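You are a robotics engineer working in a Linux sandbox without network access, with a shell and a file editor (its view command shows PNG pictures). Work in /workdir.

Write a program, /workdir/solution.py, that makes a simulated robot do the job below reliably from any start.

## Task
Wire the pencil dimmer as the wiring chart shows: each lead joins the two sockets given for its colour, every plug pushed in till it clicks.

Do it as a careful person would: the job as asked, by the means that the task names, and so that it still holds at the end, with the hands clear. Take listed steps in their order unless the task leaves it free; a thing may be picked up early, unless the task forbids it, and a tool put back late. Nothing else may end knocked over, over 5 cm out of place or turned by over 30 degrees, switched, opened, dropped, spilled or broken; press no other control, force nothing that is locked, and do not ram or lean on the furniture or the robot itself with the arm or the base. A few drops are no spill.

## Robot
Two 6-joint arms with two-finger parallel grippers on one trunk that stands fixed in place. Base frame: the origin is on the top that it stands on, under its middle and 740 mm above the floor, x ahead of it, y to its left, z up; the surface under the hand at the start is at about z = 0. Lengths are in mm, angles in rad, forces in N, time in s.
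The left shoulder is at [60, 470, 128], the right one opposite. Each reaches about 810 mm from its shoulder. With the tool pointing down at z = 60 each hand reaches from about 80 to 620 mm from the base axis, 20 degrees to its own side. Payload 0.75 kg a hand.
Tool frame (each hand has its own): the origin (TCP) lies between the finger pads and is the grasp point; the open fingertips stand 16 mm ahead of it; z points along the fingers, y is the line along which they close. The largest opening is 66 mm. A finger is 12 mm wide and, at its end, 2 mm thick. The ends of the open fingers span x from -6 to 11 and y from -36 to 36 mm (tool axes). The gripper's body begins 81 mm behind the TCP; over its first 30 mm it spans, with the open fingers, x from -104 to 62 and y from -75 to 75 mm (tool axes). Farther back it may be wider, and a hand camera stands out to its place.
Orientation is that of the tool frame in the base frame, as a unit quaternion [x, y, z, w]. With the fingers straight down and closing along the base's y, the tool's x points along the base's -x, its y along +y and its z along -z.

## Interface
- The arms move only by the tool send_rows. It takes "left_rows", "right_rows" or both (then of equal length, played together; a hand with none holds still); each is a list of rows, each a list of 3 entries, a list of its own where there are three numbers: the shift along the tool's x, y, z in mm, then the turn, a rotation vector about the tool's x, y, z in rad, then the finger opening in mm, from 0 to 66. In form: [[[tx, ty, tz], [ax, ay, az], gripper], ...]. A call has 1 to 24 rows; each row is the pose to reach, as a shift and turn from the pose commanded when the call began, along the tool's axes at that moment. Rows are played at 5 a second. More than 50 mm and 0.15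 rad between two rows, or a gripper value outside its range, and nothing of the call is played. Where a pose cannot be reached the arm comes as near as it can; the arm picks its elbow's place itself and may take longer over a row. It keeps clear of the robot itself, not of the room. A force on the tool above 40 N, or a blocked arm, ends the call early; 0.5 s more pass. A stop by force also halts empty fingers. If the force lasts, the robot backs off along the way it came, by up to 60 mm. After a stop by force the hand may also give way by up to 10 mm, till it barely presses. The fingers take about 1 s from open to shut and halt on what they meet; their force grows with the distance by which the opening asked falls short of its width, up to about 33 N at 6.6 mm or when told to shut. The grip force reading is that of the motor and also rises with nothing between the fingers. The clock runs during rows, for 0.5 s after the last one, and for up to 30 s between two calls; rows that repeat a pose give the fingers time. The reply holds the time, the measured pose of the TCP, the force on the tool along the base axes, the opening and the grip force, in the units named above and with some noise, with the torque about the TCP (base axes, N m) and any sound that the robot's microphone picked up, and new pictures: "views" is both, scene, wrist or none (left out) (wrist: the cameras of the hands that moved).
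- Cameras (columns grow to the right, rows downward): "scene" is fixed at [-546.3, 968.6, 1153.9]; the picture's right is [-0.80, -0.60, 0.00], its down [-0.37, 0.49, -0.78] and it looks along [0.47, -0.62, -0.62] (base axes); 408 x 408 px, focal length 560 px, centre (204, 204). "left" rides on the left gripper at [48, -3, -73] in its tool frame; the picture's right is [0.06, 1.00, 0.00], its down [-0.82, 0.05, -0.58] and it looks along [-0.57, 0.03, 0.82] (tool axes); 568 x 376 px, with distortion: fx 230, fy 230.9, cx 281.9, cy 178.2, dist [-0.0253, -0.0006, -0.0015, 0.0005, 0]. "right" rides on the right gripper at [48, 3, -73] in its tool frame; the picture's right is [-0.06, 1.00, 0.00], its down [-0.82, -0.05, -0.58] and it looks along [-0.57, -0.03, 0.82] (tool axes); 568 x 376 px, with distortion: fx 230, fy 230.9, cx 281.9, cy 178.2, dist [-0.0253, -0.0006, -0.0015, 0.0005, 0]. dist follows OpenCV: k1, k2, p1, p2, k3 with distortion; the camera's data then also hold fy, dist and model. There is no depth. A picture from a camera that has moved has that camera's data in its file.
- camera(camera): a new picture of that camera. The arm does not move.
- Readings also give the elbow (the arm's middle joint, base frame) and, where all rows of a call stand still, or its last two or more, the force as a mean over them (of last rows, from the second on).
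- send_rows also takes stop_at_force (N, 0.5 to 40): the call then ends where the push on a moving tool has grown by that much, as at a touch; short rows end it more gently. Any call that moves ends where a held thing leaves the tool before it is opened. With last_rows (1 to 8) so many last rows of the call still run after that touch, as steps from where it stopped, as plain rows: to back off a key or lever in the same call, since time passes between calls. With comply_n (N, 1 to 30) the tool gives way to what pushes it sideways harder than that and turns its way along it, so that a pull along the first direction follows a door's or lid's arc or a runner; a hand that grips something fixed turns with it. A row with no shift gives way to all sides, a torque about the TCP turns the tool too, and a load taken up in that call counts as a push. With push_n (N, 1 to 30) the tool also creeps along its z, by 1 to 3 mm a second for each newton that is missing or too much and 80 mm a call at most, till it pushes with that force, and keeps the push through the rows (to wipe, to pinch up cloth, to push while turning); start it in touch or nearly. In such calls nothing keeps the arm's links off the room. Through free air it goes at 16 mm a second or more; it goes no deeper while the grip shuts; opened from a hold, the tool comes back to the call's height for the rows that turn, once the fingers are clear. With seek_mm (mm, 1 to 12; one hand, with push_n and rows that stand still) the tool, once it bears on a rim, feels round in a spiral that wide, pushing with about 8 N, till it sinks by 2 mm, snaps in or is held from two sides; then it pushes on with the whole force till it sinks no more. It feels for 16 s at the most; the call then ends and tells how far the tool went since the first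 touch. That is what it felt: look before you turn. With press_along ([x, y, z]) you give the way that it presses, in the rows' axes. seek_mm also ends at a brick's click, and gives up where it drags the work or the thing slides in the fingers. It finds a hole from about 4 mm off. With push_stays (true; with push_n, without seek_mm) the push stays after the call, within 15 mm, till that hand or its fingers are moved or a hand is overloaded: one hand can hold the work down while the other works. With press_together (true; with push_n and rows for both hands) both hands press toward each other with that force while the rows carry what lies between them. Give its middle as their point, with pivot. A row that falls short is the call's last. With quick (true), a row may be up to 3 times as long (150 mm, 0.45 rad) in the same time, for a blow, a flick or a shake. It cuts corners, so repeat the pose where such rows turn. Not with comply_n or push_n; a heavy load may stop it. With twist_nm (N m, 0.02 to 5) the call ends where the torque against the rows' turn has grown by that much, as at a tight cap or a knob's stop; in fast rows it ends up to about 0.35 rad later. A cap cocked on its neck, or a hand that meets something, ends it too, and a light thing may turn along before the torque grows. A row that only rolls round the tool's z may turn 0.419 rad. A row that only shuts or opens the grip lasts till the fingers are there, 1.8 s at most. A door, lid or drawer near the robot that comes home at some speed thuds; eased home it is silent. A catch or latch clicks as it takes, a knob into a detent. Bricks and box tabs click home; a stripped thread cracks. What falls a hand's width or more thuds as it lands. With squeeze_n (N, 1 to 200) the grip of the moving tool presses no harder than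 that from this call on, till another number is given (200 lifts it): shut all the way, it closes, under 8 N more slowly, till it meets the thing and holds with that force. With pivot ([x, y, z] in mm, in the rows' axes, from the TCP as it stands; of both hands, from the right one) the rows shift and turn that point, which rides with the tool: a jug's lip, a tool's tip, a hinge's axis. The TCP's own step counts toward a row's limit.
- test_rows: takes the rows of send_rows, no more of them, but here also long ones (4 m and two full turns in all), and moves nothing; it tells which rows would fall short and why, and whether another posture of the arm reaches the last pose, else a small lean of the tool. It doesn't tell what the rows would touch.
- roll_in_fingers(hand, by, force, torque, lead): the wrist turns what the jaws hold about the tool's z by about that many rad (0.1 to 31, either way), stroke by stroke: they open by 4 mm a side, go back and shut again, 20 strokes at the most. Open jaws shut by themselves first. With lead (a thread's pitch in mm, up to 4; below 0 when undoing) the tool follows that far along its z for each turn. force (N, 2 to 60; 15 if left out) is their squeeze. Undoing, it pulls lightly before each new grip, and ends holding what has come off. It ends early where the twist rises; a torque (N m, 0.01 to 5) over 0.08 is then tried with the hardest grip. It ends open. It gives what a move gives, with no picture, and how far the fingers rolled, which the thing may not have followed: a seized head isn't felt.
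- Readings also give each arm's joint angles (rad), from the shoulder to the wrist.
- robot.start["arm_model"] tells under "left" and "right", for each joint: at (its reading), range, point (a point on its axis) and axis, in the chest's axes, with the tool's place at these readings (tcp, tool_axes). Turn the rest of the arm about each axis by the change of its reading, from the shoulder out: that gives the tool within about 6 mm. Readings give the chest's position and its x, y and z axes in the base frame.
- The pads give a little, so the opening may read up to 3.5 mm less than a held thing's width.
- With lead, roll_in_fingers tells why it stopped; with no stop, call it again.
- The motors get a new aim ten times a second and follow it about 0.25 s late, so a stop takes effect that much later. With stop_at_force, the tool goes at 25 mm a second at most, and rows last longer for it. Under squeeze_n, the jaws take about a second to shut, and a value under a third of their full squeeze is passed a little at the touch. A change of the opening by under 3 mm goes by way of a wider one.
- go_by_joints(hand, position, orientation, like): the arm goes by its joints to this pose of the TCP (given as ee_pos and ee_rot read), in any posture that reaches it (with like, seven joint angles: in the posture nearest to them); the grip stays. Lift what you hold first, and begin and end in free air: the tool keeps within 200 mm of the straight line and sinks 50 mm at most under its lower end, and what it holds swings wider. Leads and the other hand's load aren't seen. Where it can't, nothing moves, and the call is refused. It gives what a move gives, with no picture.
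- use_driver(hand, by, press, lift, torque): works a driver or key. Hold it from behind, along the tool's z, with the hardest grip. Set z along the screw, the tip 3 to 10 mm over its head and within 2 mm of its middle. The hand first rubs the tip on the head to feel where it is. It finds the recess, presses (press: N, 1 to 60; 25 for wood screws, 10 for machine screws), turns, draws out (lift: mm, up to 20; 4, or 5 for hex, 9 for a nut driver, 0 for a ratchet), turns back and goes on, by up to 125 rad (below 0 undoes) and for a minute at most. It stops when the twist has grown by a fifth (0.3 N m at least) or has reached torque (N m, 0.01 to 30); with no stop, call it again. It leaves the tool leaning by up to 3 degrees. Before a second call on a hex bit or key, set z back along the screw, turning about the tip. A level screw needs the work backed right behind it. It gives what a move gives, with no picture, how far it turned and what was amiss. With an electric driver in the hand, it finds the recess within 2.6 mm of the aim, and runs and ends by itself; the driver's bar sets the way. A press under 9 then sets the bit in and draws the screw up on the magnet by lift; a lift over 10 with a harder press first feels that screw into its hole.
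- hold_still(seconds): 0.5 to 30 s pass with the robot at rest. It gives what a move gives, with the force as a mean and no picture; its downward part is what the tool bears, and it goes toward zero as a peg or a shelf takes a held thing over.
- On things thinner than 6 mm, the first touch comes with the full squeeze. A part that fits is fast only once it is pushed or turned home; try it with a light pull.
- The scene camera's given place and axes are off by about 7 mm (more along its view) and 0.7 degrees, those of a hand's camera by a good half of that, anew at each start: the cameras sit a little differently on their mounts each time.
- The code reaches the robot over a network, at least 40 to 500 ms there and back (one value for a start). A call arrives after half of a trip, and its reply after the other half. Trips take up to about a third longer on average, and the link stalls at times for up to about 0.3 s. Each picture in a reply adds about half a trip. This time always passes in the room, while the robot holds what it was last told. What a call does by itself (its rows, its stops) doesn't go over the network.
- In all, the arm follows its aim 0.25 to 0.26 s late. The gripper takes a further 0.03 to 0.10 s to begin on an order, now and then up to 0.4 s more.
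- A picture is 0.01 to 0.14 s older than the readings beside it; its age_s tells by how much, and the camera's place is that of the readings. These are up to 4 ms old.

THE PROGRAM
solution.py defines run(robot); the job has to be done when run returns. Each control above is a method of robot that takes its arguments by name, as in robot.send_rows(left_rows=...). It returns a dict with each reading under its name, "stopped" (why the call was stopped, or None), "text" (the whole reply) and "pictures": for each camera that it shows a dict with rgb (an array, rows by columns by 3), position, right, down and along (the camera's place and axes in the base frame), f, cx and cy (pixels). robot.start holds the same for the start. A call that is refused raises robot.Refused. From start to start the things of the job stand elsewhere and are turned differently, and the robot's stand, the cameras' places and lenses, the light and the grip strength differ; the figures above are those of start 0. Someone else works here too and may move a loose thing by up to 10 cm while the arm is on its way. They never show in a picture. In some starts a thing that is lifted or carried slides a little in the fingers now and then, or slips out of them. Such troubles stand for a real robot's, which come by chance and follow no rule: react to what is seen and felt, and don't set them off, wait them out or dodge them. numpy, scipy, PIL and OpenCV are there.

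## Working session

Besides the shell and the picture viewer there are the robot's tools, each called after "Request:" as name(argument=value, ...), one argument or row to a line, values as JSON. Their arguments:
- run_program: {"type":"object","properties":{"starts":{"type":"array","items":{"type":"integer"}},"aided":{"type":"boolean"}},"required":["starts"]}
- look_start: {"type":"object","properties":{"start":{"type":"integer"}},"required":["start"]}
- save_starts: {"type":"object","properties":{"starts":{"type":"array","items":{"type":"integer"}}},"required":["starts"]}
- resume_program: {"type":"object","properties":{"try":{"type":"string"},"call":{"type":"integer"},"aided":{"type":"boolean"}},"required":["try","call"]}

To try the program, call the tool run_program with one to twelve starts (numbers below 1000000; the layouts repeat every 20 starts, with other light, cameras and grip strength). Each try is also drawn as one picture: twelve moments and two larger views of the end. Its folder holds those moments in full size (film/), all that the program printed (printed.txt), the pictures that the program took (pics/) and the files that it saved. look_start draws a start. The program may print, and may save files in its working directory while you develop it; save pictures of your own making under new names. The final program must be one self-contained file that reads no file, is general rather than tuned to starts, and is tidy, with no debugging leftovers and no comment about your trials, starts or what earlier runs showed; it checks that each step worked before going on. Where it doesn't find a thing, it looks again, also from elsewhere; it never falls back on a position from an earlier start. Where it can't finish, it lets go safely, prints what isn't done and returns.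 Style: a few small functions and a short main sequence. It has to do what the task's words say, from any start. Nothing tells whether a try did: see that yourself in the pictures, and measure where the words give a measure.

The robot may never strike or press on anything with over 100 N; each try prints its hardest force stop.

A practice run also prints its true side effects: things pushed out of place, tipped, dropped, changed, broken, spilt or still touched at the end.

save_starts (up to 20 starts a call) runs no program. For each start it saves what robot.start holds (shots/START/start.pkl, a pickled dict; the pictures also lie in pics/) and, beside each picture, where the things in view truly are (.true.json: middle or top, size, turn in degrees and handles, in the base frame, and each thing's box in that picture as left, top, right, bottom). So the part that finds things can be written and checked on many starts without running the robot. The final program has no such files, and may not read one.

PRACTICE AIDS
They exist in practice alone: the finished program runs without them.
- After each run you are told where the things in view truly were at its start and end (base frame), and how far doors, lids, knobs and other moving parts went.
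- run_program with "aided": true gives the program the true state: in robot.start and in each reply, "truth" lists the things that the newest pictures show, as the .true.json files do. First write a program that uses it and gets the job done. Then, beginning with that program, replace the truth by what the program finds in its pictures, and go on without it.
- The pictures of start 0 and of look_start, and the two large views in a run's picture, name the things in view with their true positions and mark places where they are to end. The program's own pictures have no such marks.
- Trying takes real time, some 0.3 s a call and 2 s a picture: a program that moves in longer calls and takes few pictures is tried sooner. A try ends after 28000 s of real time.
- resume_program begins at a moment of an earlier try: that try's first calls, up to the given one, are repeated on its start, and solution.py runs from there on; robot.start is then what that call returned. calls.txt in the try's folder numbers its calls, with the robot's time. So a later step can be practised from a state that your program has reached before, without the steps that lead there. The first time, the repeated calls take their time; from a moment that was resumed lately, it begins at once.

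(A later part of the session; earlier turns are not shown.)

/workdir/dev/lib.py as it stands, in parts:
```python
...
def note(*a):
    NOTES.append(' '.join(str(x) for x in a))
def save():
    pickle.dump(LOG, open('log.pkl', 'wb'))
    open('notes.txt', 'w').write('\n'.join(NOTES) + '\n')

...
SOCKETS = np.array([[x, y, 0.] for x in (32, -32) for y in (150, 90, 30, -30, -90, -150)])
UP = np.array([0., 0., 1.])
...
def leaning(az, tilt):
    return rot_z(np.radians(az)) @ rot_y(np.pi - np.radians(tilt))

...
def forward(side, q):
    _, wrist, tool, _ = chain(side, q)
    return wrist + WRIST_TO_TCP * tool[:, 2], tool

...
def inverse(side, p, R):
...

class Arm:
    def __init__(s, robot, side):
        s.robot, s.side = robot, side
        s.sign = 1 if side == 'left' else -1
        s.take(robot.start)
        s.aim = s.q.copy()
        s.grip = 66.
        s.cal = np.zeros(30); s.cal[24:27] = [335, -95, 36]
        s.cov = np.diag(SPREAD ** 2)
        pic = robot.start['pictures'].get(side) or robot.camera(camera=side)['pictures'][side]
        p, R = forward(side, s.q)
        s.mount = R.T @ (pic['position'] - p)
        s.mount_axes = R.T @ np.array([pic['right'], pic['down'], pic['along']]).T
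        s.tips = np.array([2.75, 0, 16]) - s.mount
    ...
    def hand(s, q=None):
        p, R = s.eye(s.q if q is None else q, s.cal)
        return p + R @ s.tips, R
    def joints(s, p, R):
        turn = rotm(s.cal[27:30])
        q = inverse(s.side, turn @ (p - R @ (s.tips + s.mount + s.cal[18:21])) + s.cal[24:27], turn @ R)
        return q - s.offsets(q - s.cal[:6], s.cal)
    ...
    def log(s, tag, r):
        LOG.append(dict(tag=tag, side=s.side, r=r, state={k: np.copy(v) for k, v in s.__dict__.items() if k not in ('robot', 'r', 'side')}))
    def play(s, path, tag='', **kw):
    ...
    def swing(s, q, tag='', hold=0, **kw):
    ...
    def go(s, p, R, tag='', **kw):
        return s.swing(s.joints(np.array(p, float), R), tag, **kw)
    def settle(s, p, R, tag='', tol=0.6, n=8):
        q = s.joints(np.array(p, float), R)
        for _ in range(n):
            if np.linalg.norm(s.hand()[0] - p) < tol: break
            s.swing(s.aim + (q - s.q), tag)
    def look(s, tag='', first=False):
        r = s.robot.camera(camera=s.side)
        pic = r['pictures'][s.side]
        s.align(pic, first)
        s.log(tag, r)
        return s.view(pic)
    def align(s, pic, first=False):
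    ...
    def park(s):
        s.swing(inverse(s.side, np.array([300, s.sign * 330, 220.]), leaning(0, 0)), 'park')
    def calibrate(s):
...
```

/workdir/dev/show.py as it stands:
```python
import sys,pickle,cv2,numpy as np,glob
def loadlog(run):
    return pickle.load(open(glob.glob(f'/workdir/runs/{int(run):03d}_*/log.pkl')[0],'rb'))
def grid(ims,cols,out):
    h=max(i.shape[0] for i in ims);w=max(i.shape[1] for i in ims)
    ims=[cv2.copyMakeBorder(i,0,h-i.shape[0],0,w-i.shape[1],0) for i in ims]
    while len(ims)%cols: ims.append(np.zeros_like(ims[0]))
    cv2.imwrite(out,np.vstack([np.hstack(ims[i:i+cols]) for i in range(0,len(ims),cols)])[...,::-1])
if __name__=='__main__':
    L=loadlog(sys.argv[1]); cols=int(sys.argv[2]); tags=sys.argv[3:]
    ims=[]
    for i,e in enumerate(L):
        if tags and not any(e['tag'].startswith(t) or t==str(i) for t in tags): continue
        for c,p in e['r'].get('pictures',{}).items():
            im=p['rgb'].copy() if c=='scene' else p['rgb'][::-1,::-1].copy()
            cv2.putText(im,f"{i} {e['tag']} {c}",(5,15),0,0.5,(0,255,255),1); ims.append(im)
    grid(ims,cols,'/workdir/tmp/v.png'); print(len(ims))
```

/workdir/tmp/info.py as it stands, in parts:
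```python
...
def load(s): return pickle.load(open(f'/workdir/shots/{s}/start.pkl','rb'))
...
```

```bash
cd /workdir && grep -v hyst runs/006_start0/notes.txt | grep -v " cal " | cut -c1-170; python3 dev/show.py 6 3 hover down shut lift obs turn over scene; python3 - <<'E'
import sys; sys.path.insert(0,'/workdir/dev')
from show import *
np.set_printoptions(linewidth=200)
L=loadlog(6)
print(np.round(np.array([(e['state']['aim']-e['state']['q'])*1000 for e in L if e['tag']=='hyst']).T).astype(int))
E
```

```text
  align left 9 [ 1  2  3  4  5  7  8  9 10] px 4.11 -> 0.03 moved [-0.11 -2.41 -2.39] [-0.72 -0.72  1.19]
  align right 12 [ 1  2  3  4  5  6  7  8  9 10 11 12] px 8.63 -> 0.04 moved [-0.82  7.28  7.35] [ 0.95 -1.47 -3.97]
0 park r 2.1 hand [ -47.69 -225.86  174.15] lag [  2. -10.  11.  -4.  -8.   2.] F [9.8 6.9 7.1] w 65.9
  align left 10 [ 1  2  5  6  7  8  9 10 11 12] px 1.35 -> 0.03 moved [-1.86  0.5  -0.47] [ 0.14 -0.09 -0.04]
  align left 11 [ 1  2  3  4  5  6  8  9 10 11 12] px 0.60 -> 0.05 moved [ 0.87 -1.72  0.17] [ 0.19 -0.23  0.04]
  align left 9 [ 1  2  3  7  8  9 10 11 12] px 0.20 -> 0.04 moved [ 0.38  0.57 -0.4 ] [ 0.   -0.15 -0.16]
  align left 7 [ 1  3  4  7  8  9 10] px 0.30 -> 0.02 moved [0.15 0.06 0.35] [-0.06  0.   -0.06]
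  align left 4 [1 2 7 8] px 0.39 -> 0.04 moved [ 0.06 -0.65 -0.11] [0.05 0.04 0.  ]
tips [-42.07   1.83  87.99] [ 3.7   0.32 15.2 ]
11 park l 20.7 hand [-36.17 420.67 165.9 ] lag [ -5. -11.   1.  13.   8.  -3.] F [10.5 -8.2  3.1] w 65.9
  align right 10 [ 1  2  5  6  7  8  9 10 11 12] px 4.00 -> 0.04 moved [ 4.26 -1.11  0.34] [-0.31 -0.16  0.03]
  align right 12 [ 1  2  3  4  5  6  7  8  9 10 11 12] px 2.63 -> 0.07 moved [-4.11 -2.21  0.19] [0.19 0.28 0.01]
  align right 9 [ 4  5  6  7  8  9 10 11 12] px 2.31 -> 0.04 moved [-3.11 -1.18 -0.09] [0.23 0.2  0.33]
  align right 6 [ 3  4  6 10 11 12] px 0.91 -> 0.03 moved [ 0.25 -0.34 -0.66] [-0.1   0.03 -0.07]
  align right 4 [ 5  6 11 12] px 0.09 -> 0.04 moved [-0.04 -0.08  0.05] [ 0.02 -0.01 -0.11]
tips [-43.55  -5.37  94.93] [ 3.41  0.69 16.7 ]
22 post r 39.1 hand [ -25.21 -232.27   33.87] lag [ 10.  -6.   6. -19.  -4.  12.] F [9.3 6.6 0.9] w 65.9
23 post r 41.4 hand [ -30.66 -149.24   80.53] lag [ 2. -5.  6. -1. -2. -8.] F [6.3 9.  0.3] w 65.9
58 up r 73.8 hand [ -24.07 -241.81   70.56] lag [ -1.  16. -14.  -1.   6.   7.] F [-11.4  -4.7  -4.3] w 65.9
59 hover r 76.9 hand [ -33.02 -235.59   35.88] lag [  0.  10.   5.  -3. -10.  12.] F [2.9 0.6 6.3] w 30.0
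60 hover r 78.4 hand [ -19.96 -240.     35.55] lag [ -1.   8.   7.  -4. -13.  16.] F [ 2.9 -0.2  6.3] w 30.0
  align right 2 [ 6 12] px 0.55 -> 0.05 moved [-0.37  0.35 -0.13] [0.05 0.09 0.02]
62 near r 79.9 hand [ -20.53 -241.84   -5.89] lag [  1.  15.   5.  -7. -12.   2.] F [ 3.  -2.3  6. ] w 30.0
63 near r 80.7 hand [ -21.92 -241.02   -9.72] lag [ -0.   8.   0. -16.  -8.  17.] F [ 0.8 -1.7  4.5] w 30.0
64 near r 81.6 hand [ -22.32 -241.02  -10.03] lag [ -1.   0.  -4. -23.  -4.  19.] F [ 0.1 -0.7 -1.7] w 30.0
65 near r 82.5 hand [ -24.59 -241.56  -10.21] lag [ -4.  -7.  -6. -11.  -8.   8.] F [-4.1  0.2 -4.5] w 30.0
66 near r 83.3 hand [ -23.24 -240.99   -9.15] lag [ -5. -15.  -6.  -8. -13.   3.] F [-2.4  0.2 -4.4] w 30.0
67 near r 84.2 hand [ -21.36 -241.41   -7.81] lag [ -5. -17.  -6. -10. -14.   4.] F [ 0.2  0.1 -7.2] w 30.0
69 down r 85.3 hand [ -14.7  -242.4   -11.71] lag [ -3.   8.   2. -10. -15.   7.] F [0.7 0.9 4.8] w 30.0
70 down r 86.3 hand [ -18.48 -242.22  -19.02] lag [ -1.   9.   4. -16. -10.  14.] F [ 2.3 -2.2  6.3] w 30.0
71 down r 87.2 hand [ -18.67 -242.12  -19.11] lag [  1.   9.   5. -23.  -5.  17.] F [ 5.  -2.2  7.4] w 29.6
72 down r 88.1 hand [ -19.66 -242.1   -19.22] lag [  3.   9.   6. -26.  -3.  17.] F [5.2 0.1 6.1] w 29.6
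73 down r 88.9 hand [ -20.42 -241.99  -19.23] lag [  4.   9.   8. -26.  -4.  16.] F [ 6.8 -1.2  6.9] w 29.6
74 down r 89.8 hand [ -21.36 -241.79  -19.34] lag [  5.   9.   8. -24.  -6.  14.] F [ 3.3 -1.1  9.3] w 29.6
76 obs l 93.3 hand [-89.9  -14.5   91.64] lag [ -0.  17. -20. -14.  -2.  13.] F [-5.1 15.8 -0.4] w 65.9
  align left 6 [ 4  5  6 10 11 12] px 0.98 -> 0.09 moved [-0.17 -0.57 -0.61] [ 0.1  -0.24 -0.27]
78 shut r 95.0 hand [ -22.42 -240.75  -19.51] lag [  3.   8.   4. -30.  -7.  18.] F [ 3.47 -2.89  9.25] w 10.9
80 lift r 96.5 hand [ -25.94 -239.72   44.81] lag [  3. -15. -18. -19.   0.  25.] F [-0.2  2.4 -9.1] w 10.9
  align right 2 [ 6 12] px 0.18 -> 0.09 moved [ 0.05 -0.22  0.11] [-0.05 -0.11  0.07]
  align left 6 [ 4  5  6 10 11 12] px 1.30 -> 0.07 moved [-0.06 -0.93  0.29] [-0.17 -0.15 -0.11]
83 turn r 100.4 hand [ -34.31 -202.37   74.  ] lag [  9.  -8. -12. -10.   4.  13.] F [-1.3 -1.9 -8.7] w 10.9
  align right 3 [ 5  6 12] px 0.42 -> 0.05 moved [-0.26  0.33 -0.13] [ 0.06  0.07 -0.1 ]
  align left 6 [ 4  5  6 10 11 12] px 1.05 -> 0.10 moved [-0.07 -0.82  0.15] [-0.16 -0.11 -0.07]
86 obs l 102.5 hand [-20.8   -9.24  74.06] lag [  4.  14. -13. -11.   9.   7.] F [-11.4  20.4  -3.5] w 65.9
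87 over r 105.4 hand [ -30.9  -148.32   50.3 ] lag [ 1. -7.  8. -1. -2. -3.] F [3.3 9.3 0.2] w 10.9
  align right 6 [ 3  4  5 10 11 12] px 0.65 -> 0.06 moved [ 0.11  0.64 -0.27] [ 0.03 -0.13 -0.08]
  align left 6 [ 4  5  6 10 11 12] px 0.87 -> 0.11 moved [0.31 0.84 0.11] [0.14 0.13 0.26]
90 scene r 106.9 hand [ -30.86 -147.8    49.87] lag [-0. -8.  9. -2. -4. -3.] F [3.21 8.43 0.12] w 10.9
11
[[  3  -1   0   0   4   6   8   1  -4  -6  -4  -2  -1  -3  -6  -4  -5  -2  -2  -3   3   2   5   7   8   6   9   5   6   5   0  -2   4   0]
 [  0   3   8  12  16  19  20  16  12   8   4   0  -3  -4  -7  -4  -8  -6  -8  -9  -5  -4   0   5   9  13  17  17  20  18  14  18  19  16]
 [  1  -2  -6  -7 -11 -14 -11 -15 -10  -5   0   3   7   3   5   7   8   3   6   9   9   9   4  -1  -6  -9 -11 -10 -11 -14 -15 -17 -16 -16]
 [  7  10   2   3  12  11   1   9   8  17   3  -4  -8   5   2  -2  -3  11   1  -2 -10 -13  -7  -7   4   7  -5  -2  -3   4  15  12   7  14]
 [  2   2   0   1   6   7   6   4  -1  -4  -4  -3  -2  -1  -4  -4  -5   0  -1  -5   2  -2   1   7   8   7  10   1   3   6   4   4   8   5]
 [ -5  -9  -7   0  -7  -8   3 -11 -19 -18  -4   0   6  -5 -10   4  -6 -14  -3  -2  11  11  11  17  -2  -1  11   3  10   2 -21 -11  -1 -18]]
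```

View /workdir/tmp/v.png

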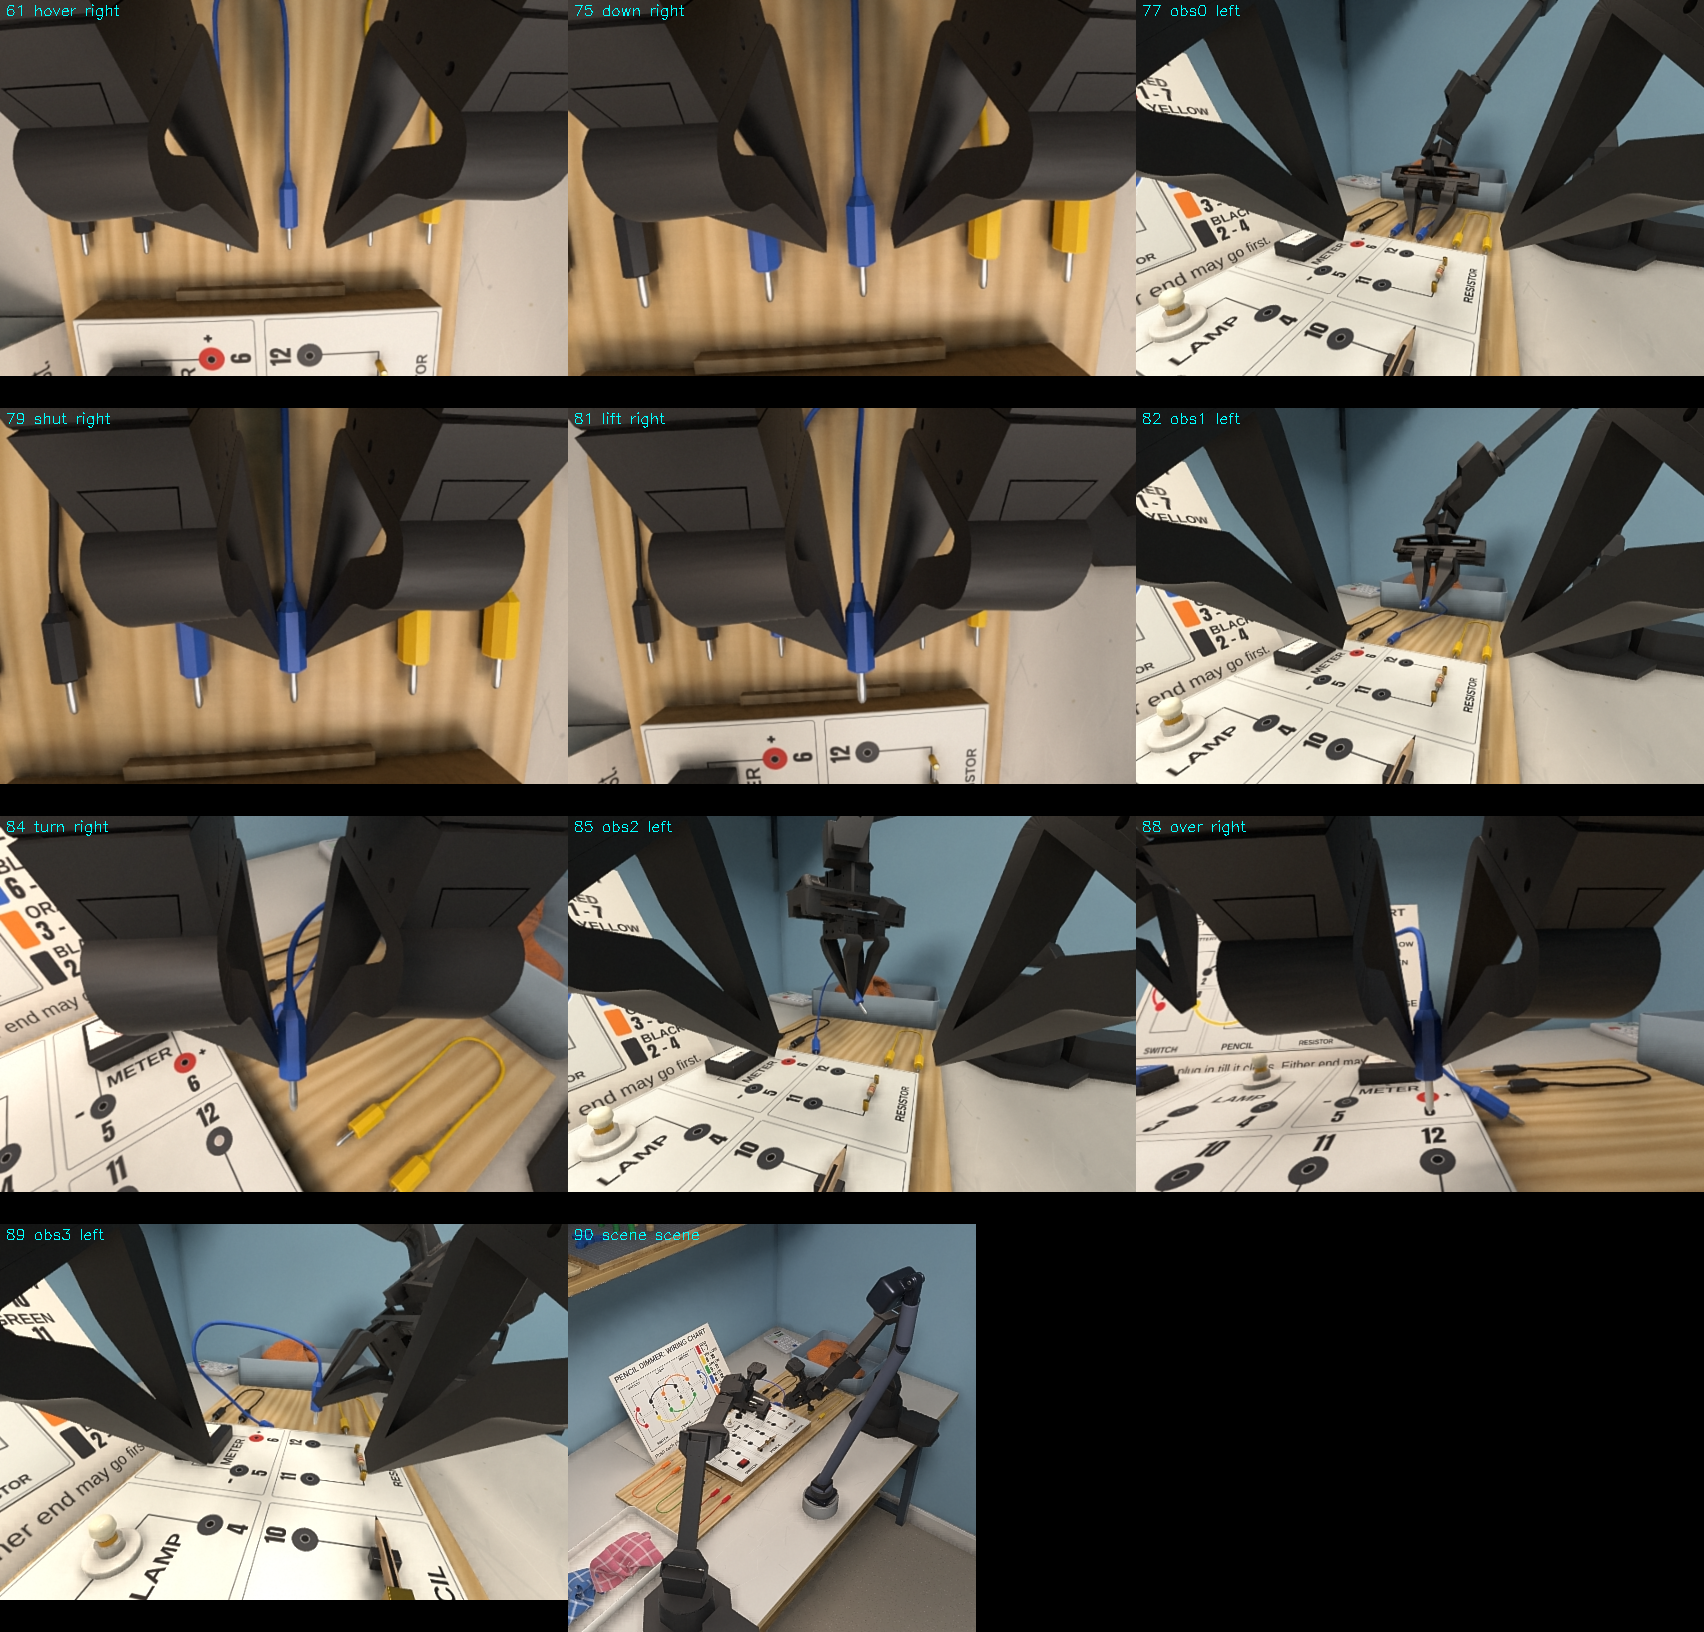

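```bash
cd /workdir && python3 - <<'E'
import sys; sys.path.insert(0,'/workdir/dev')
from show import *
np.set_printoptions(linewidth=220)
L=loadlog(6)
H=[e for e in L if e['tag']=='hyst']
print(np.round(np.array([(e['state']['aim']-H[0]['state']['aim'])*1000 for e in H]).T).astype(int)[0])
print(np.round(np.array([(e['state']['q']-H[0]['state']['aim'])*1000 for e in H]).T).astype(int))
print(np.round(np.array([(np.delete(e['r']['right_joint angles'],2)-e['state']['q'])*1000 for e in H]).T).astype(int)[:,:12])
print([t for t in L[-1]['r']['truth'] if 'blue' in t['name']])
E
tail -22 runs/006_start0/calls.txt | tr '\n' ';'
```

```text
[  0   4   8  12  16  20  24  28  24  20  16  12   8   4   0  -4  -8 -12 -16 -20 -24 -28 -24 -20 -16 -12  -8  -4   0   4   8  12  16  20]
[[ -3   5   8  12  12  14  16  27  28  26  20  14   9   7   6   0  -3 -10 -14 -17 -27 -30 -29 -27 -24 -18 -17  -9  -6  -1   8  14  12  20]
 [  0   1   0   0   0   1   4  12  12  12  12  12  11   8   7   0   0  -6  -8 -11 -19 -24 -24 -25 -25 -25 -25 -21 -20 -14  -6  -6  -3   4]
 [ -1  -2  -2  -5  -5  -6 -13 -13 -14 -15 -16 -15 -15  -7  -5  -3   0   9  10  11  15  19  20  21  22  21  19  14  11  10   7   5   0  -4]
 [ -7  -6   6   9   4   9  23  19  16   3  13  16  16  -1  -2  -2  -5 -23 -17 -18 -14 -15 -17 -13 -20 -19  -3  -2   3   0  -7   0   9   6]
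 [ -2   2   8  11  10  13  18  24  25  24  20  15  10   5   4   0  -3 -12 -15 -15 -26 -26 -25 -27 -24 -19 -18  -5  -3  -2   4   8   8  15]
 [  5  13  15  12  23  28  21  39  43  38  20  12   2   9  10  -8  -2   2 -13 -18 -35 -39 -35 -37 -14 -11 -19  -7 -10   2  29  23  17  38]]
[[ 0 -1  0 -1  1 -1  2 -2 -3 -1 -2  1]
 [ 0 -1  0 -1  0  0  0  0 -1  0  0  0]
 [-1  0  0  0 -2  0 -1 -1  0 -1  0 -1]
 [ 2  1  1  0  2  4  0  4  7  3  1  4]
 [ 2 -1  0  1  2 -1  1  0 -1  0 -3  0]
 [-2 -6 -2  0 -1 -6 -1 -6 -9 -3 -3 -4]]
[{'name': 'blue patch lead', 'centre': [369.0, -231.0, 117.0], 'corners': [[303.0, -243.0, 117.0], [370.0, -273.0, 41.0], [405.0, -208.0, 147.0], [405.0, -202.0, 132.0]], 'top_z': 157.0}, {'name': 'blue banana plug', 'centre': [303.0, -243.0, 87.0], 'size': [12.0, 12.0, 51.0], 'yaw': 0.0, 'tilt': 1, 'foot_top_z': [61.0, 112.0]}, {'name': 'blue banana plug', 'centre': [365.0, -295.0, 27.0], 'size': [12.0, 12.0, 51.0], 'yaw': -29.0, 'tilt': 57, 'foot_top_z': [6.0, 47.0]}]
70 85.3 s send_rows;71 86.3 s send_rows;72 87.2 s send_rows;73 88.1 s send_rows;74 88.9 s send_rows;75 89.8 s send_rows;76 90.0 s camera;77 93.3 s send_rows;78 93.5 s camera;79 95.0 s send_rows;80 95.2 s camera;81 96.5 s send_rows;82 96.9 s camera;83 97.2 s camera;84 100.4 s send_rows;85 100.6 s camera;86 101.0 s camera;87 102.5 s send_rows;88 105.4 s send_rows;89 105.5 s camera;90 105.9 s camera;91 106.9 s send_rows;
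```

```bash
cd /workdir && python3 - <<'E'
s=open('dev/lib.py').read()
s=s.replace("""        s.align(pic, first)
        s.log""","""        R = np.array([pic['right'], pic['down'], pic['along']]).T @ s.mount_axes.T
        s.q = inverse(s.side, pic['position'] - R @ s.mount, R)
        s.align(pic, first)
        s.log""")
open('dev/lib.py','w').write(s)
E
cat > dev/mk.py <<'E'
"""mk.py exp.py [run call]: build solution.py, with the arms' state at that call embedded"""
import sys,pickle,base64,glob
sys.path.insert(0,'/workdir/dev')
src=open('/workdir/dev/lib.py').read()
if len(sys.argv)>2:
    d=glob.glob(f'/workdir/runs/{sys.argv[2]}*')[0]
    L=pickle.load(open(d+'/log.pkl','rb'))
    total=int(open(d+'/calls.txt').read().strip().split('\n')[-1].split()[0])
    L=L[:len(L)-(total-int(sys.argv[3]))]
    st={}
    old=open(d+'/solution.py').read()
    if 'STATE = ' in old: st=pickle.loads(base64.b64decode(eval(old.split('STATE = ')[1].split('\n')[0])))
    st.update({e['side']:e['state'] for e in L})
    src+=f'''
import base64
STATE = {base64.b64encode(pickle.dumps(st))!r}
def arms(robot):
    out = []
    for side in ('left', 'right'):
        a = Arm.__new__(Arm); a.robot, a.side = robot, side
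        a.__dict__.update({{k: (v if v.ndim else v.item()) for k, v in pickle.loads(base64.b64decode(STATE))[side].items()}})
        out.append(a)
    return out
'''
else:
    src+='''
def arms(robot):
    L, R = Arm(robot, 'left'), Arm(robot, 'right')
    for A in (L, R): A.align(robot.start['pictures'][A.side], True)
    R.park(); L.calibrate(); L.park(); R.calibrate(); R.park()
    return L, R
'''
open('/workdir/solution.py','w').write(src+''.join(open('/workdir/dev/'+f).read() for f in sys.argv[1].split(',')))
E
cat > dev/e4.py <<'E'
def run(robot):
    L, R = arms(robot)
    try:
        Ri = leaning(0, 48)
        S = SOCKETS[11]
        off = np.array([1.5, 0, 24.85])
        R.settle(S + off + [0, 0, 4], Ri, 'above', tol=0.7, n=10)
        for k in range(3):
            R.look('above' if k == 0 else 'x'); note('   q', R.q * 1000, R.hand()[0])
        L.look('obs')
        T = lambda: note('   truth', [(t['centre'], t['tilt']) for t in R.r['truth'] if t['name'] == 'blue banana plug'])
        for k in range(9):
            d = R.joints(S + off + [0, 0, 5], Ri) - R.joints(S + off + [0, 0, 10], Ri)
            R.swing(R.aim + d, 'push', views='wrist' if k % 2 == 0 else 'none'); T()
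        L.look('obs')
        R.swing(R.q, 'relax')
        R.grip = 30; R.play([R.aim], 'open', views='wrist')
        R.go(S + off - Ri[:, 2] * 80, Ri, 'back', views='both', hold=3); T()
        L.look('obs')
    finally:
        save()
E
python3 dev/mk.py e4.py 006 91
```

```text
(no output)
```

Request:
resume_program(
  try="006_start0",
  call=91,
  aided=true,
)

```text
start 0: the program ran to its end; ended at 131 s after 28 calls; force stops 1, the hardest at 40 N; side effects: none; picture: runs/007_start0/film.png
truly, at the start (base frame, mm): red patch lead middle [237.0, 240.0, 15.0]; red banana plug middle [216.0, 146.0, 18.0], turned 178.0 degrees; red banana plug middle [258.0, 146.0, 18.0], turned 178.0 degrees; yellow patch lead middle [237.0, -430.0, 15.0]; yellow banana plug middle [216.0, -336.0, 18.0], turned 178.0 degrees; yellow banana plug middle [258.0, -336.0, 18.0], turned 178.0 degrees; green patch lead middle [335.0, 240.0, 15.0]; green banana plug middle [314.0, 146.0, 18.0], turned 178.0 degrees; green banana plug middle [356.0, 146.0, 18.0], turned 178.0 degrees; blue patch lead middle [335.0, -430.0, 15.0]; blue banana plug middle [314.0, -336.0, 18.0], turned 178.0 degrees; blue banana plug middle [356.0, -336.0, 18.0], turned 178.0 degrees; orange patch lead middle [433.0, 240.0, 15.0]; orange banana plug middle [412.0, 146.0, 18.0], turned 178.0 degrees; orange banana plug middle [454.0, 146.0, 18.0], turned 178.0 degrees; black patch lead middle [433.0, -430.0, 15.0]
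truly, at the end (base frame, mm): red patch lead middle [237.0, 240.0, 15.0]; red banana plug middle [216.0, 146.0, 18.0], turned 180.0 degrees; red banana plug middle [258.0, 146.0, 18.0], turned 180.0 degrees; yellow patch lead middle [237.0, -430.0, 15.0]; yellow banana plug middle [216.0, -337.0, 18.0], turned 176.0 degrees; yellow banana plug middle [258.0, -337.0, 18.0], turned 176.0 degrees; green patch lead middle [335.0, 240.0, 15.0]; blue patch lead middle [397.0, -221.0, 53.0]; blue banana plug middle [312.0, -246.0, 44.0], turned 69.0 degrees; blue banana plug middle [364.0, -300.0, 22.0], turned 74.0 degrees; orange patch lead middle [433.0, 240.0, 15.0]; orange banana plug middle [412.0, 146.0, 18.0], turned 180.0 degrees; orange banana plug middle [454.0, 146.0, 18.0], turned 180.0 degrees; black patch lead middle [433.0, -430.0, 15.0]; black banana plug middle [412.0, -337.0, 18.0], turned 175.0 degrees; black banana plug middle [454.0, -337.0, 18.0], turned 175.0 degrees
```

```bash
cd /workdir && cat runs/007*/notes.txt | cut -c1-210; python3 dev/show.py 7 3 above obs push back; tail -2 runs/007*/calls.txt
```

```text
0 above r 107.8 hand [ -31.4  -147.47   36.64] lag [-7. 16. 11. -8. -9.  5.] F [-1.4  3.   6.2] w 10.9
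1 above r 108.7 hand [ -31.09 -150.54   27.09] lag [-8. 13.  8. -6. -8.  2.] F [-2.1 -0.3  4.5] w 10.9
2 above r 109.6 hand [ -30.59 -150.74   26.88] lag [-7.  8.  5. -2. -5. -3.] F [-1.2  3.4  4.9] w 10.9
3 above r 110.5 hand [ -29.78 -151.36   26.68] lag [-2.  3.  2.  4. -0. -3.] F [-1.   0.5 -1.2] w 10.9
4 above r 111.4 hand [ -30.   -151.56   26.47] lag [ 4. -1. -2.  8.  6. -1.] F [ 1.4  2.3 -2.5] w 10.9
5 above r 112.2 hand [ -31.45 -152.18   26.65] lag [ 1. -6. -5.  5. -1. -3.] F [ 0.2 -6.5 -6. ] w 10.9
6 above r 113.1 hand [ -31.06 -150.88   27.49] lag [-0. -9. -6.  3. -3. -5.] F [-0.9  2.4 -6.8] w 10.9
7 above r 114.0 hand [ -30.95 -150.04   28.02] lag [ -3. -13.  -7.   5.  -6.  -9.] F [-2.3 -2.  -7.6] w 10.9
8 above r 114.9 hand [ -30.75 -149.03   29.58] lag [ -5. -11.  -6.   5.  -5.  -9.] F [-1.5  1.8 -7.4] w 10.9
9 above r 115.8 hand [ -30.53 -149.23   30.1 ] lag [-5. -8. -4.  2. -5. -6.] F [-1.   2.8 -8.5] w 10.9
  align right 4 [ 5 10 11 12] px 0.47 -> 0.05 moved [-0.06  0.15  0.36] [-0.06 -0.05  0.11]
   q [ 1176.97   -75.54  2465.19 -1213.6    844.83  2027.51] [ -30.37 -149.21   30.27]
  align right 4 [ 5 10 11 12] px 0.05 -> 0.03 moved [-0.   -0.04  0.01] [-0.   -0.01  0.02]
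   q [ 1177.07   -75.67  2464.86 -1213.27   844.91  2027.29] [ -30.38 -149.2    30.36]
  align right 4 [ 5 10 11 12] px 0.17 -> 0.02 moved [-0.04  0.07  0.07] [ 0.   -0.01  0.04]
   q [ 1176.68   -75.67  2464.85 -1213.64   844.52  2027.6 ] [ -30.33 -149.15   30.41]
  align left 6 [ 4  5  6 10 11 12] px 0.52 -> 0.11 moved [-0.71  0.12  0.37] [0.02 0.16 0.08]
14 push r 118.0 hand [ -29.34 -146.71   31.92] lag [-2.  9.  4. -5. -3.  5.] F [-2.  3.  2.] w 10.9
   truth [([304.0, -242.0, 68.0], 2), ([364.0, -297.0, 26.0], 59)]
15 push r 119.0 hand [ -28.9  -145.6    30.09] lag [-2. 18.  6. -5. -4.  3.] F [-0.2  2.6  7.2] w 10.9
   truth [([305.0, -241.0, 67.0], 2), ([364.0, -297.0, 26.0], 59)]
16 push r 119.8 hand [ -28.53 -145.31   25.25] lag [ 0. 19.  6. -3. -1.  4.] F [-1.4  3.   7.8] w 10.9
   truth [([305.0, -240.0, 62.0], 2), ([363.0, -297.0, 26.0], 59)]
17 push r 120.8 hand [ -27.64 -144.89   24.95] lag [ -3.  27.   8.   3. -13.   0.] F [-3.  -2.2 17.8] w 10.9
   truth [([306.0, -240.0, 61.0], 3), ([363.0, -297.0, 26.0], 59)]
18 push r 121.7 hand [ -26.1  -144.33   24.77] lag [ -2.  39.  10.  10. -18.   4.] F [-6.5 -5.7 25.4] w 10.9
   truth [([307.0, -239.0, 61.0], 2), ([363.0, -297.0, 26.0], 59)]
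19 push r 122.7 hand [ -24.43 -143.9    24.48] lag [ -0.  48.  14.  14. -27.   8.] F [-7.1 -5.7 30.6] w 10.9
   truth [([309.0, -239.0, 61.0], 3), ([364.0, -297.0, 26.0], 59)]
20 push r 123.5 hand [ -22.18 -143.25   23.99] lag [  3.  56.  17.  24. -32.   8.] F [-6.6 -7.3 36.1] w 10.9
   truth [([311.0, -238.0, 61.0], 6), ([364.0, -297.0, 26.0], 60)]
21 push r 124.7 hand [ -21.16 -142.31   23.49] lag [0. 0. 0. 0. 0. 0.] F [ 0.5 -4.7  0.5] w 10.9 stopped in row 1 (right hand): the force on the tool passed its limit at 40 N (the readings are from after the st
   truth [([312.0, -237.0, 61.0], 8), ([364.0, -298.0, 26.0], 60)]
22 push r 125.6 hand [ -20.65 -141.33   23.5 ] lag [-0. 13.  6. -8. -7.  7.] F [-1.4 -0.1  8.5] w 10.9
   truth [([312.0, -237.0, 61.0], 8), ([364.0, -298.0, 26.0], 60)]
  align left 5 [ 4  5  6 10 11] px 0.19 -> 0.07 moved [-0.23  0.17  0.44] [0.01 0.05 0.03]
24 relax r 126.9 hand [ -20.56 -141.12   23.4 ] lag [ 1. -0. -0.  2.  2.  2.] F [-2.5  1.5  0.3] w 10.9
25 open r 128.2 hand [ -20.45 -141.11   23.41] lag [ 1. -1.  0.  2.  1. -4.] F [-1.04 -1.07 -0.13] w 30.0
26 back r 130.1 hand [ -90.24 -154.08   73.43] lag [  3.  -7. -10.  -3.   1.  -1.] F [ 1.6  -1.17 -8.85] w 30.0
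   truth [([312.0, -246.0, 44.0], 75), ([364.0, -300.0, 22.0], 70)]
  align left 5 [ 4  5  6 10 11] px 0.35 -> 0.07 moved [-0.41  0.03  0.29] [ 0.01  0.06 -0.02]
11
118 130.1 s send_rows
119 130.4 s camera
```

View /workdir/tmp/v.png

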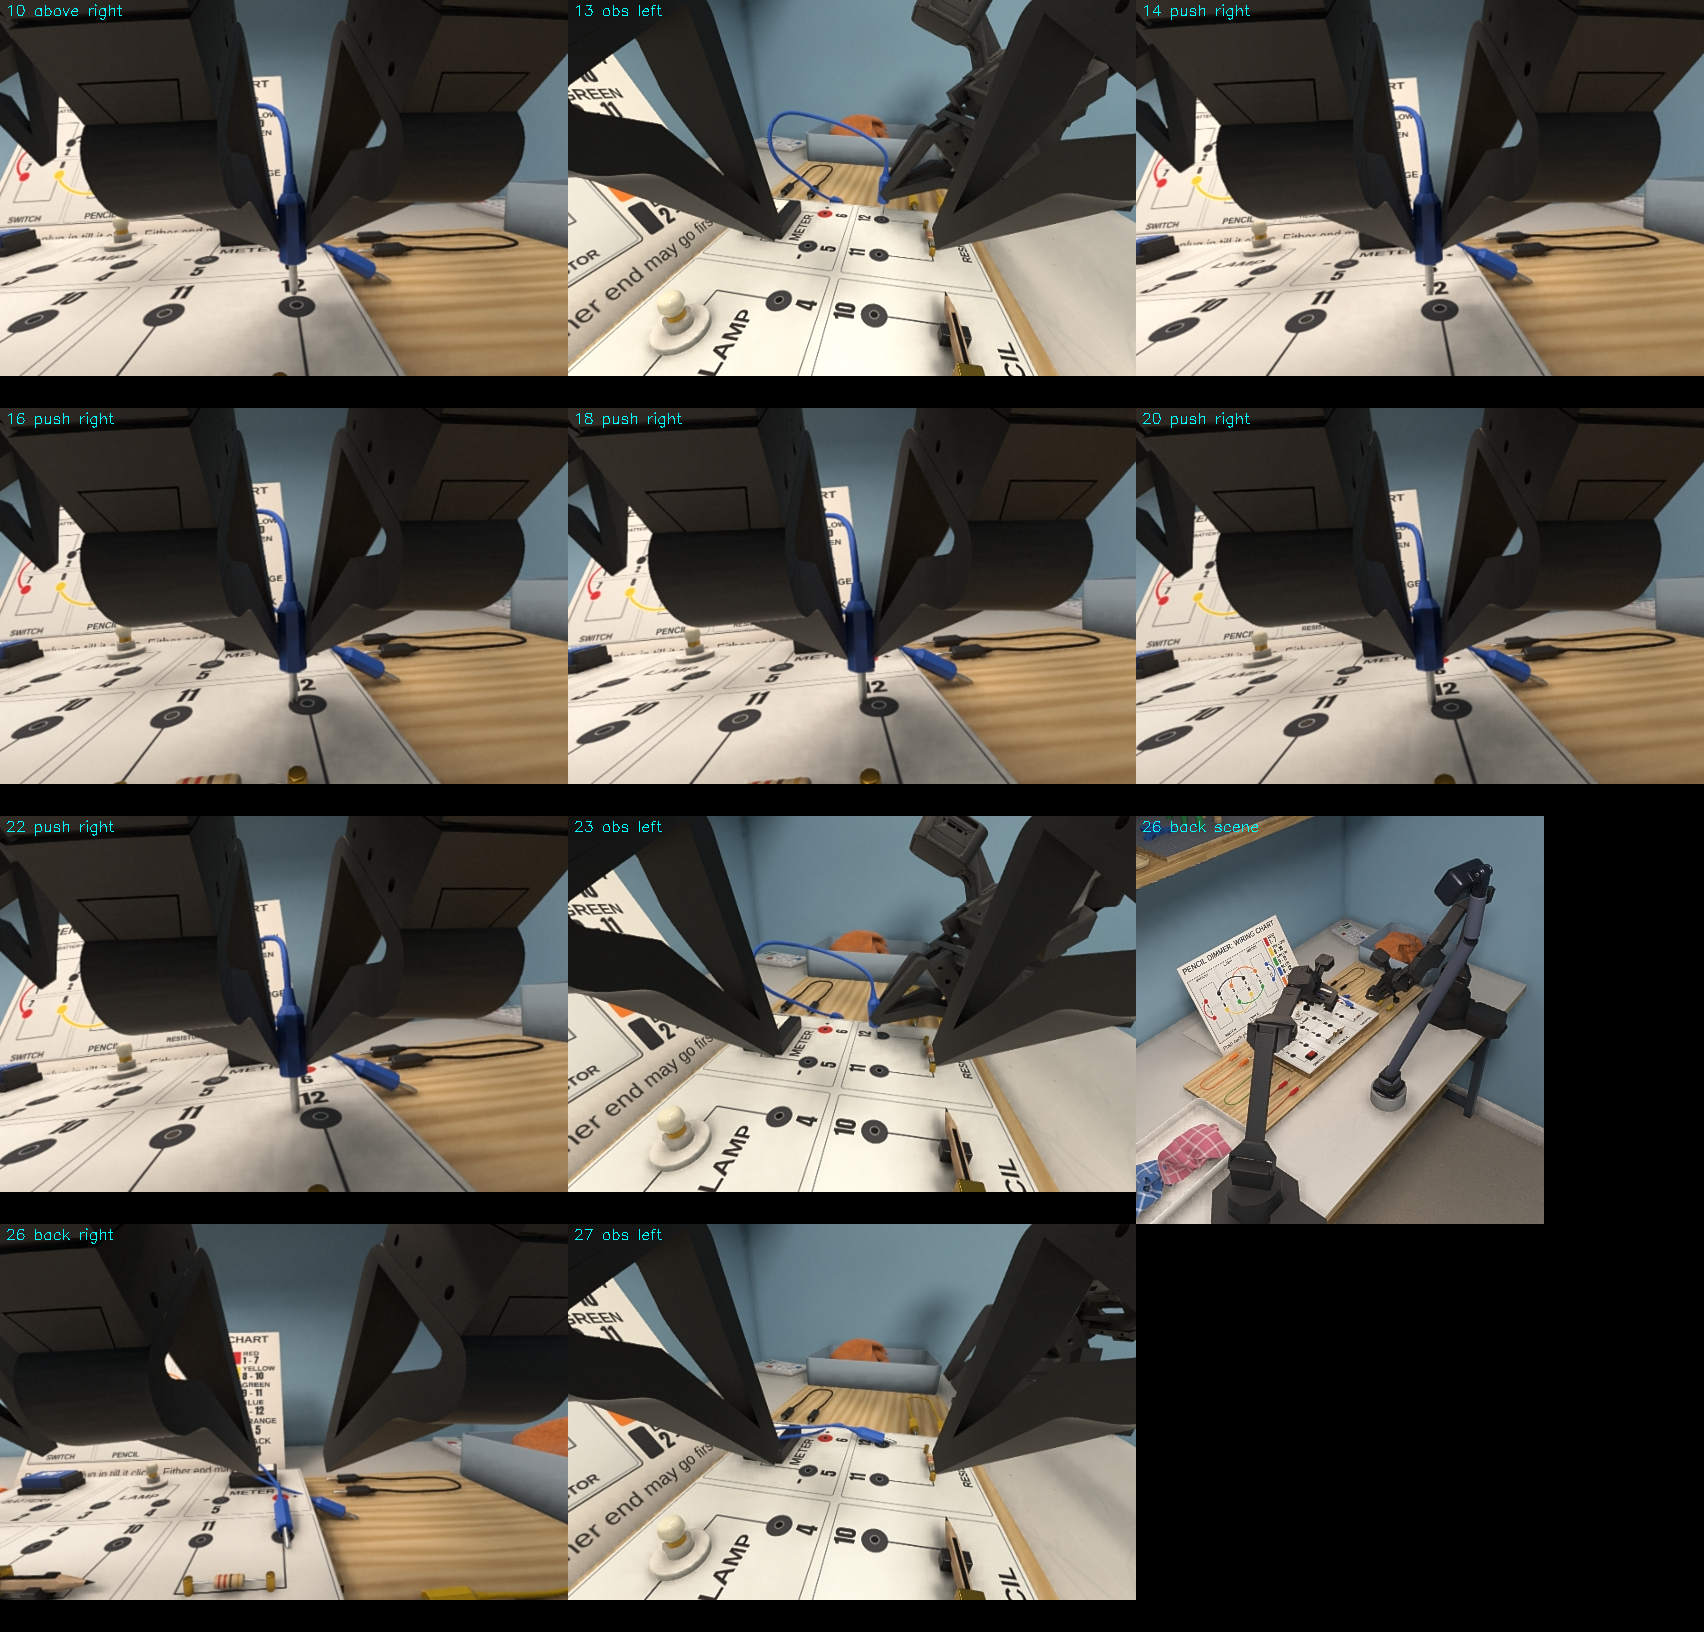

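```bash
cd /workdir && python3 - <<'E'
s=open('dev/lib.py').read()
a=s.index("    def settle(");b=s.index("    def look(")
s=s[:a]+'''    def nudge(s, p, R, tag='', **kw):
        """One step toward a pose; each joint is aimed past its goal by what its friction takes."""
        q = s.joints(np.array(p, float), R)
        miss = q - s.q
        lead = STICTION * np.clip(miss / .002, -1, 1)
        before = s.q
        r = s.swing(q + s.droop + lead, tag, **kw)
        if not r['stopped']:
            s.droop += np.where(abs(miss) > .002, .4, 0) * np.clip(q - s.q, -.008, .008)
        return r
    def settle(s, p, R, tag='', tol=1., n=6):
        for _ in range(n):
            s.nudge(p, R, tag)
            if np.linalg.norm(s.hand()[0] - p) < tol: break
'''+s[b:]
s=s.replace("        s.grip = 66.\n","        s.grip = 66.\n        s.droop = np.zeros(6)\n")
s=s.replace("class Arm:","STICTION = np.array([.003, .012, .009, .004, .005, .004])\nclass Arm:")
open('dev/lib.py','w').write(s)
E
cat > dev/e4.py <<'E'
def run(robot):
    L, R = arms(robot)
    L.droop = np.zeros(6); R.droop = np.zeros(6)
    try:
        Ri = leaning(0, 48)
        S = SOCKETS[11]
        off = np.array([1.0, 0, 24.85])
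        T = lambda: note('   truth', [(t['centre'], t['tilt']) for t in R.r['truth'] if t['name'] == 'blue banana plug'])
        for z in (18, 12, 7, 3, 0, -3):
            R.nudge(S + off + [0, 0, z], Ri, f'z{z}')
        R.look('above')
        dr = R.droop.copy()
        for z in (-8, -14, -20, -26, -32):
            r = R.nudge(S + off + [0, 0, z], Ri, f'z{z}'); T(); R.droop = dr.copy()
            if 'click' in r['text']: note(r['text'][-200:], [k for k in r if 'left' not in k and 'right' not in k]); break
        R.look('above')
        for z in (-10, -4, 2, 8, 16, 24):
            r = R.nudge(S + off + [0, 0, z], Ri, f'out{z}'); R.droop = dr.copy()
        for z in (12, 7, 3, 1):
            R.nudge(S + off + [3, 2, z], Ri, f'z{z}')
        R.play([R.aim] * 2, 'seek', seek_mm=6, push_n=20, press_along=(forward('right', R.aim)[1].T @ -UP).tolist()); T()
        R.look('above')
        L.look('obs')
        R.swing(R.q, 'relax')
        R.grip = 30; R.play([R.aim], 'open', views='wrist')
        R.go(S + off - Ri[:, 2] * 80, Ri, 'back', views='both', hold=3); T()
        L.look('obs')
    finally:
        save()
E
python3 dev/mk.py e4.py 006 91
```

```text
(no output)
```

Request:
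resume_program(
  try="006_start0",
  call=91,
  aided=true,
)

```text
start 0: the program ran to its end; ended at 140 s after 30 calls; force stops 1, the hardest at 40 N; side effects: none; picture: runs/008_start0/film.png
truly, at the start (base frame, mm): red patch lead middle [237.0, 240.0, 15.0]; red banana plug middle [216.0, 146.0, 18.0], turned 178.0 degrees; red banana plug middle [258.0, 146.0, 18.0], turned 178.0 degrees; yellow patch lead middle [237.0, -430.0, 15.0]; yellow banana plug middle [216.0, -336.0, 18.0], turned 178.0 degrees; yellow banana plug middle [258.0, -336.0, 18.0], turned 178.0 degrees; green patch lead middle [335.0, 240.0, 15.0]; green banana plug middle [314.0, 146.0, 18.0], turned 178.0 degrees; green banana plug middle [356.0, 146.0, 18.0], turned 178.0 degrees; blue patch lead middle [335.0, -430.0, 15.0]; blue banana plug middle [314.0, -336.0, 18.0], turned 178.0 degrees; blue banana plug middle [356.0, -336.0, 18.0], turned 178.0 degrees; orange patch lead middle [433.0, 240.0, 15.0]; orange banana plug middle [412.0, 146.0, 18.0], turned 178.0 degrees; orange banana plug middle [454.0, 146.0, 18.0], turned 178.0 degrees; black patch lead middle [433.0, -430.0, 15.0]
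truly, at the end (base frame, mm): red patch lead middle [237.0, 240.0, 15.0]; red banana plug middle [216.0, 147.0, 18.0], turned -180.0 degrees; red banana plug middle [258.0, 147.0, 18.0], turned -180.0 degrees; yellow patch lead middle [237.0, -430.0, 15.0]; yellow banana plug middle [216.0, -336.0, 18.0], turned 177.0 degrees; yellow banana plug middle [258.0, -336.0, 18.0], turned 176.0 degrees; green patch lead middle [335.0, 240.0, 15.0]; blue patch lead middle [357.0, -220.0, 84.0]; blue banana plug middle [303.0, -245.0, 46.0], turned 1.0 degrees; blue banana plug middle [361.0, -300.0, 22.0], turned 1.0 degrees; orange patch lead middle [433.0, 240.0, 15.0]; orange banana plug middle [412.0, 147.0, 18.0], turned -180.0 degrees; orange banana plug middle [454.0, 147.0, 18.0], turned -180.0 degrees; black patch lead middle [433.0, -430.0, 15.0]; black banana plug middle [412.0, -336.0, 18.0], turned 174.0 degrees; black banana plug middle [454.0, -336.0, 18.0], turned 172.0 degrees
```

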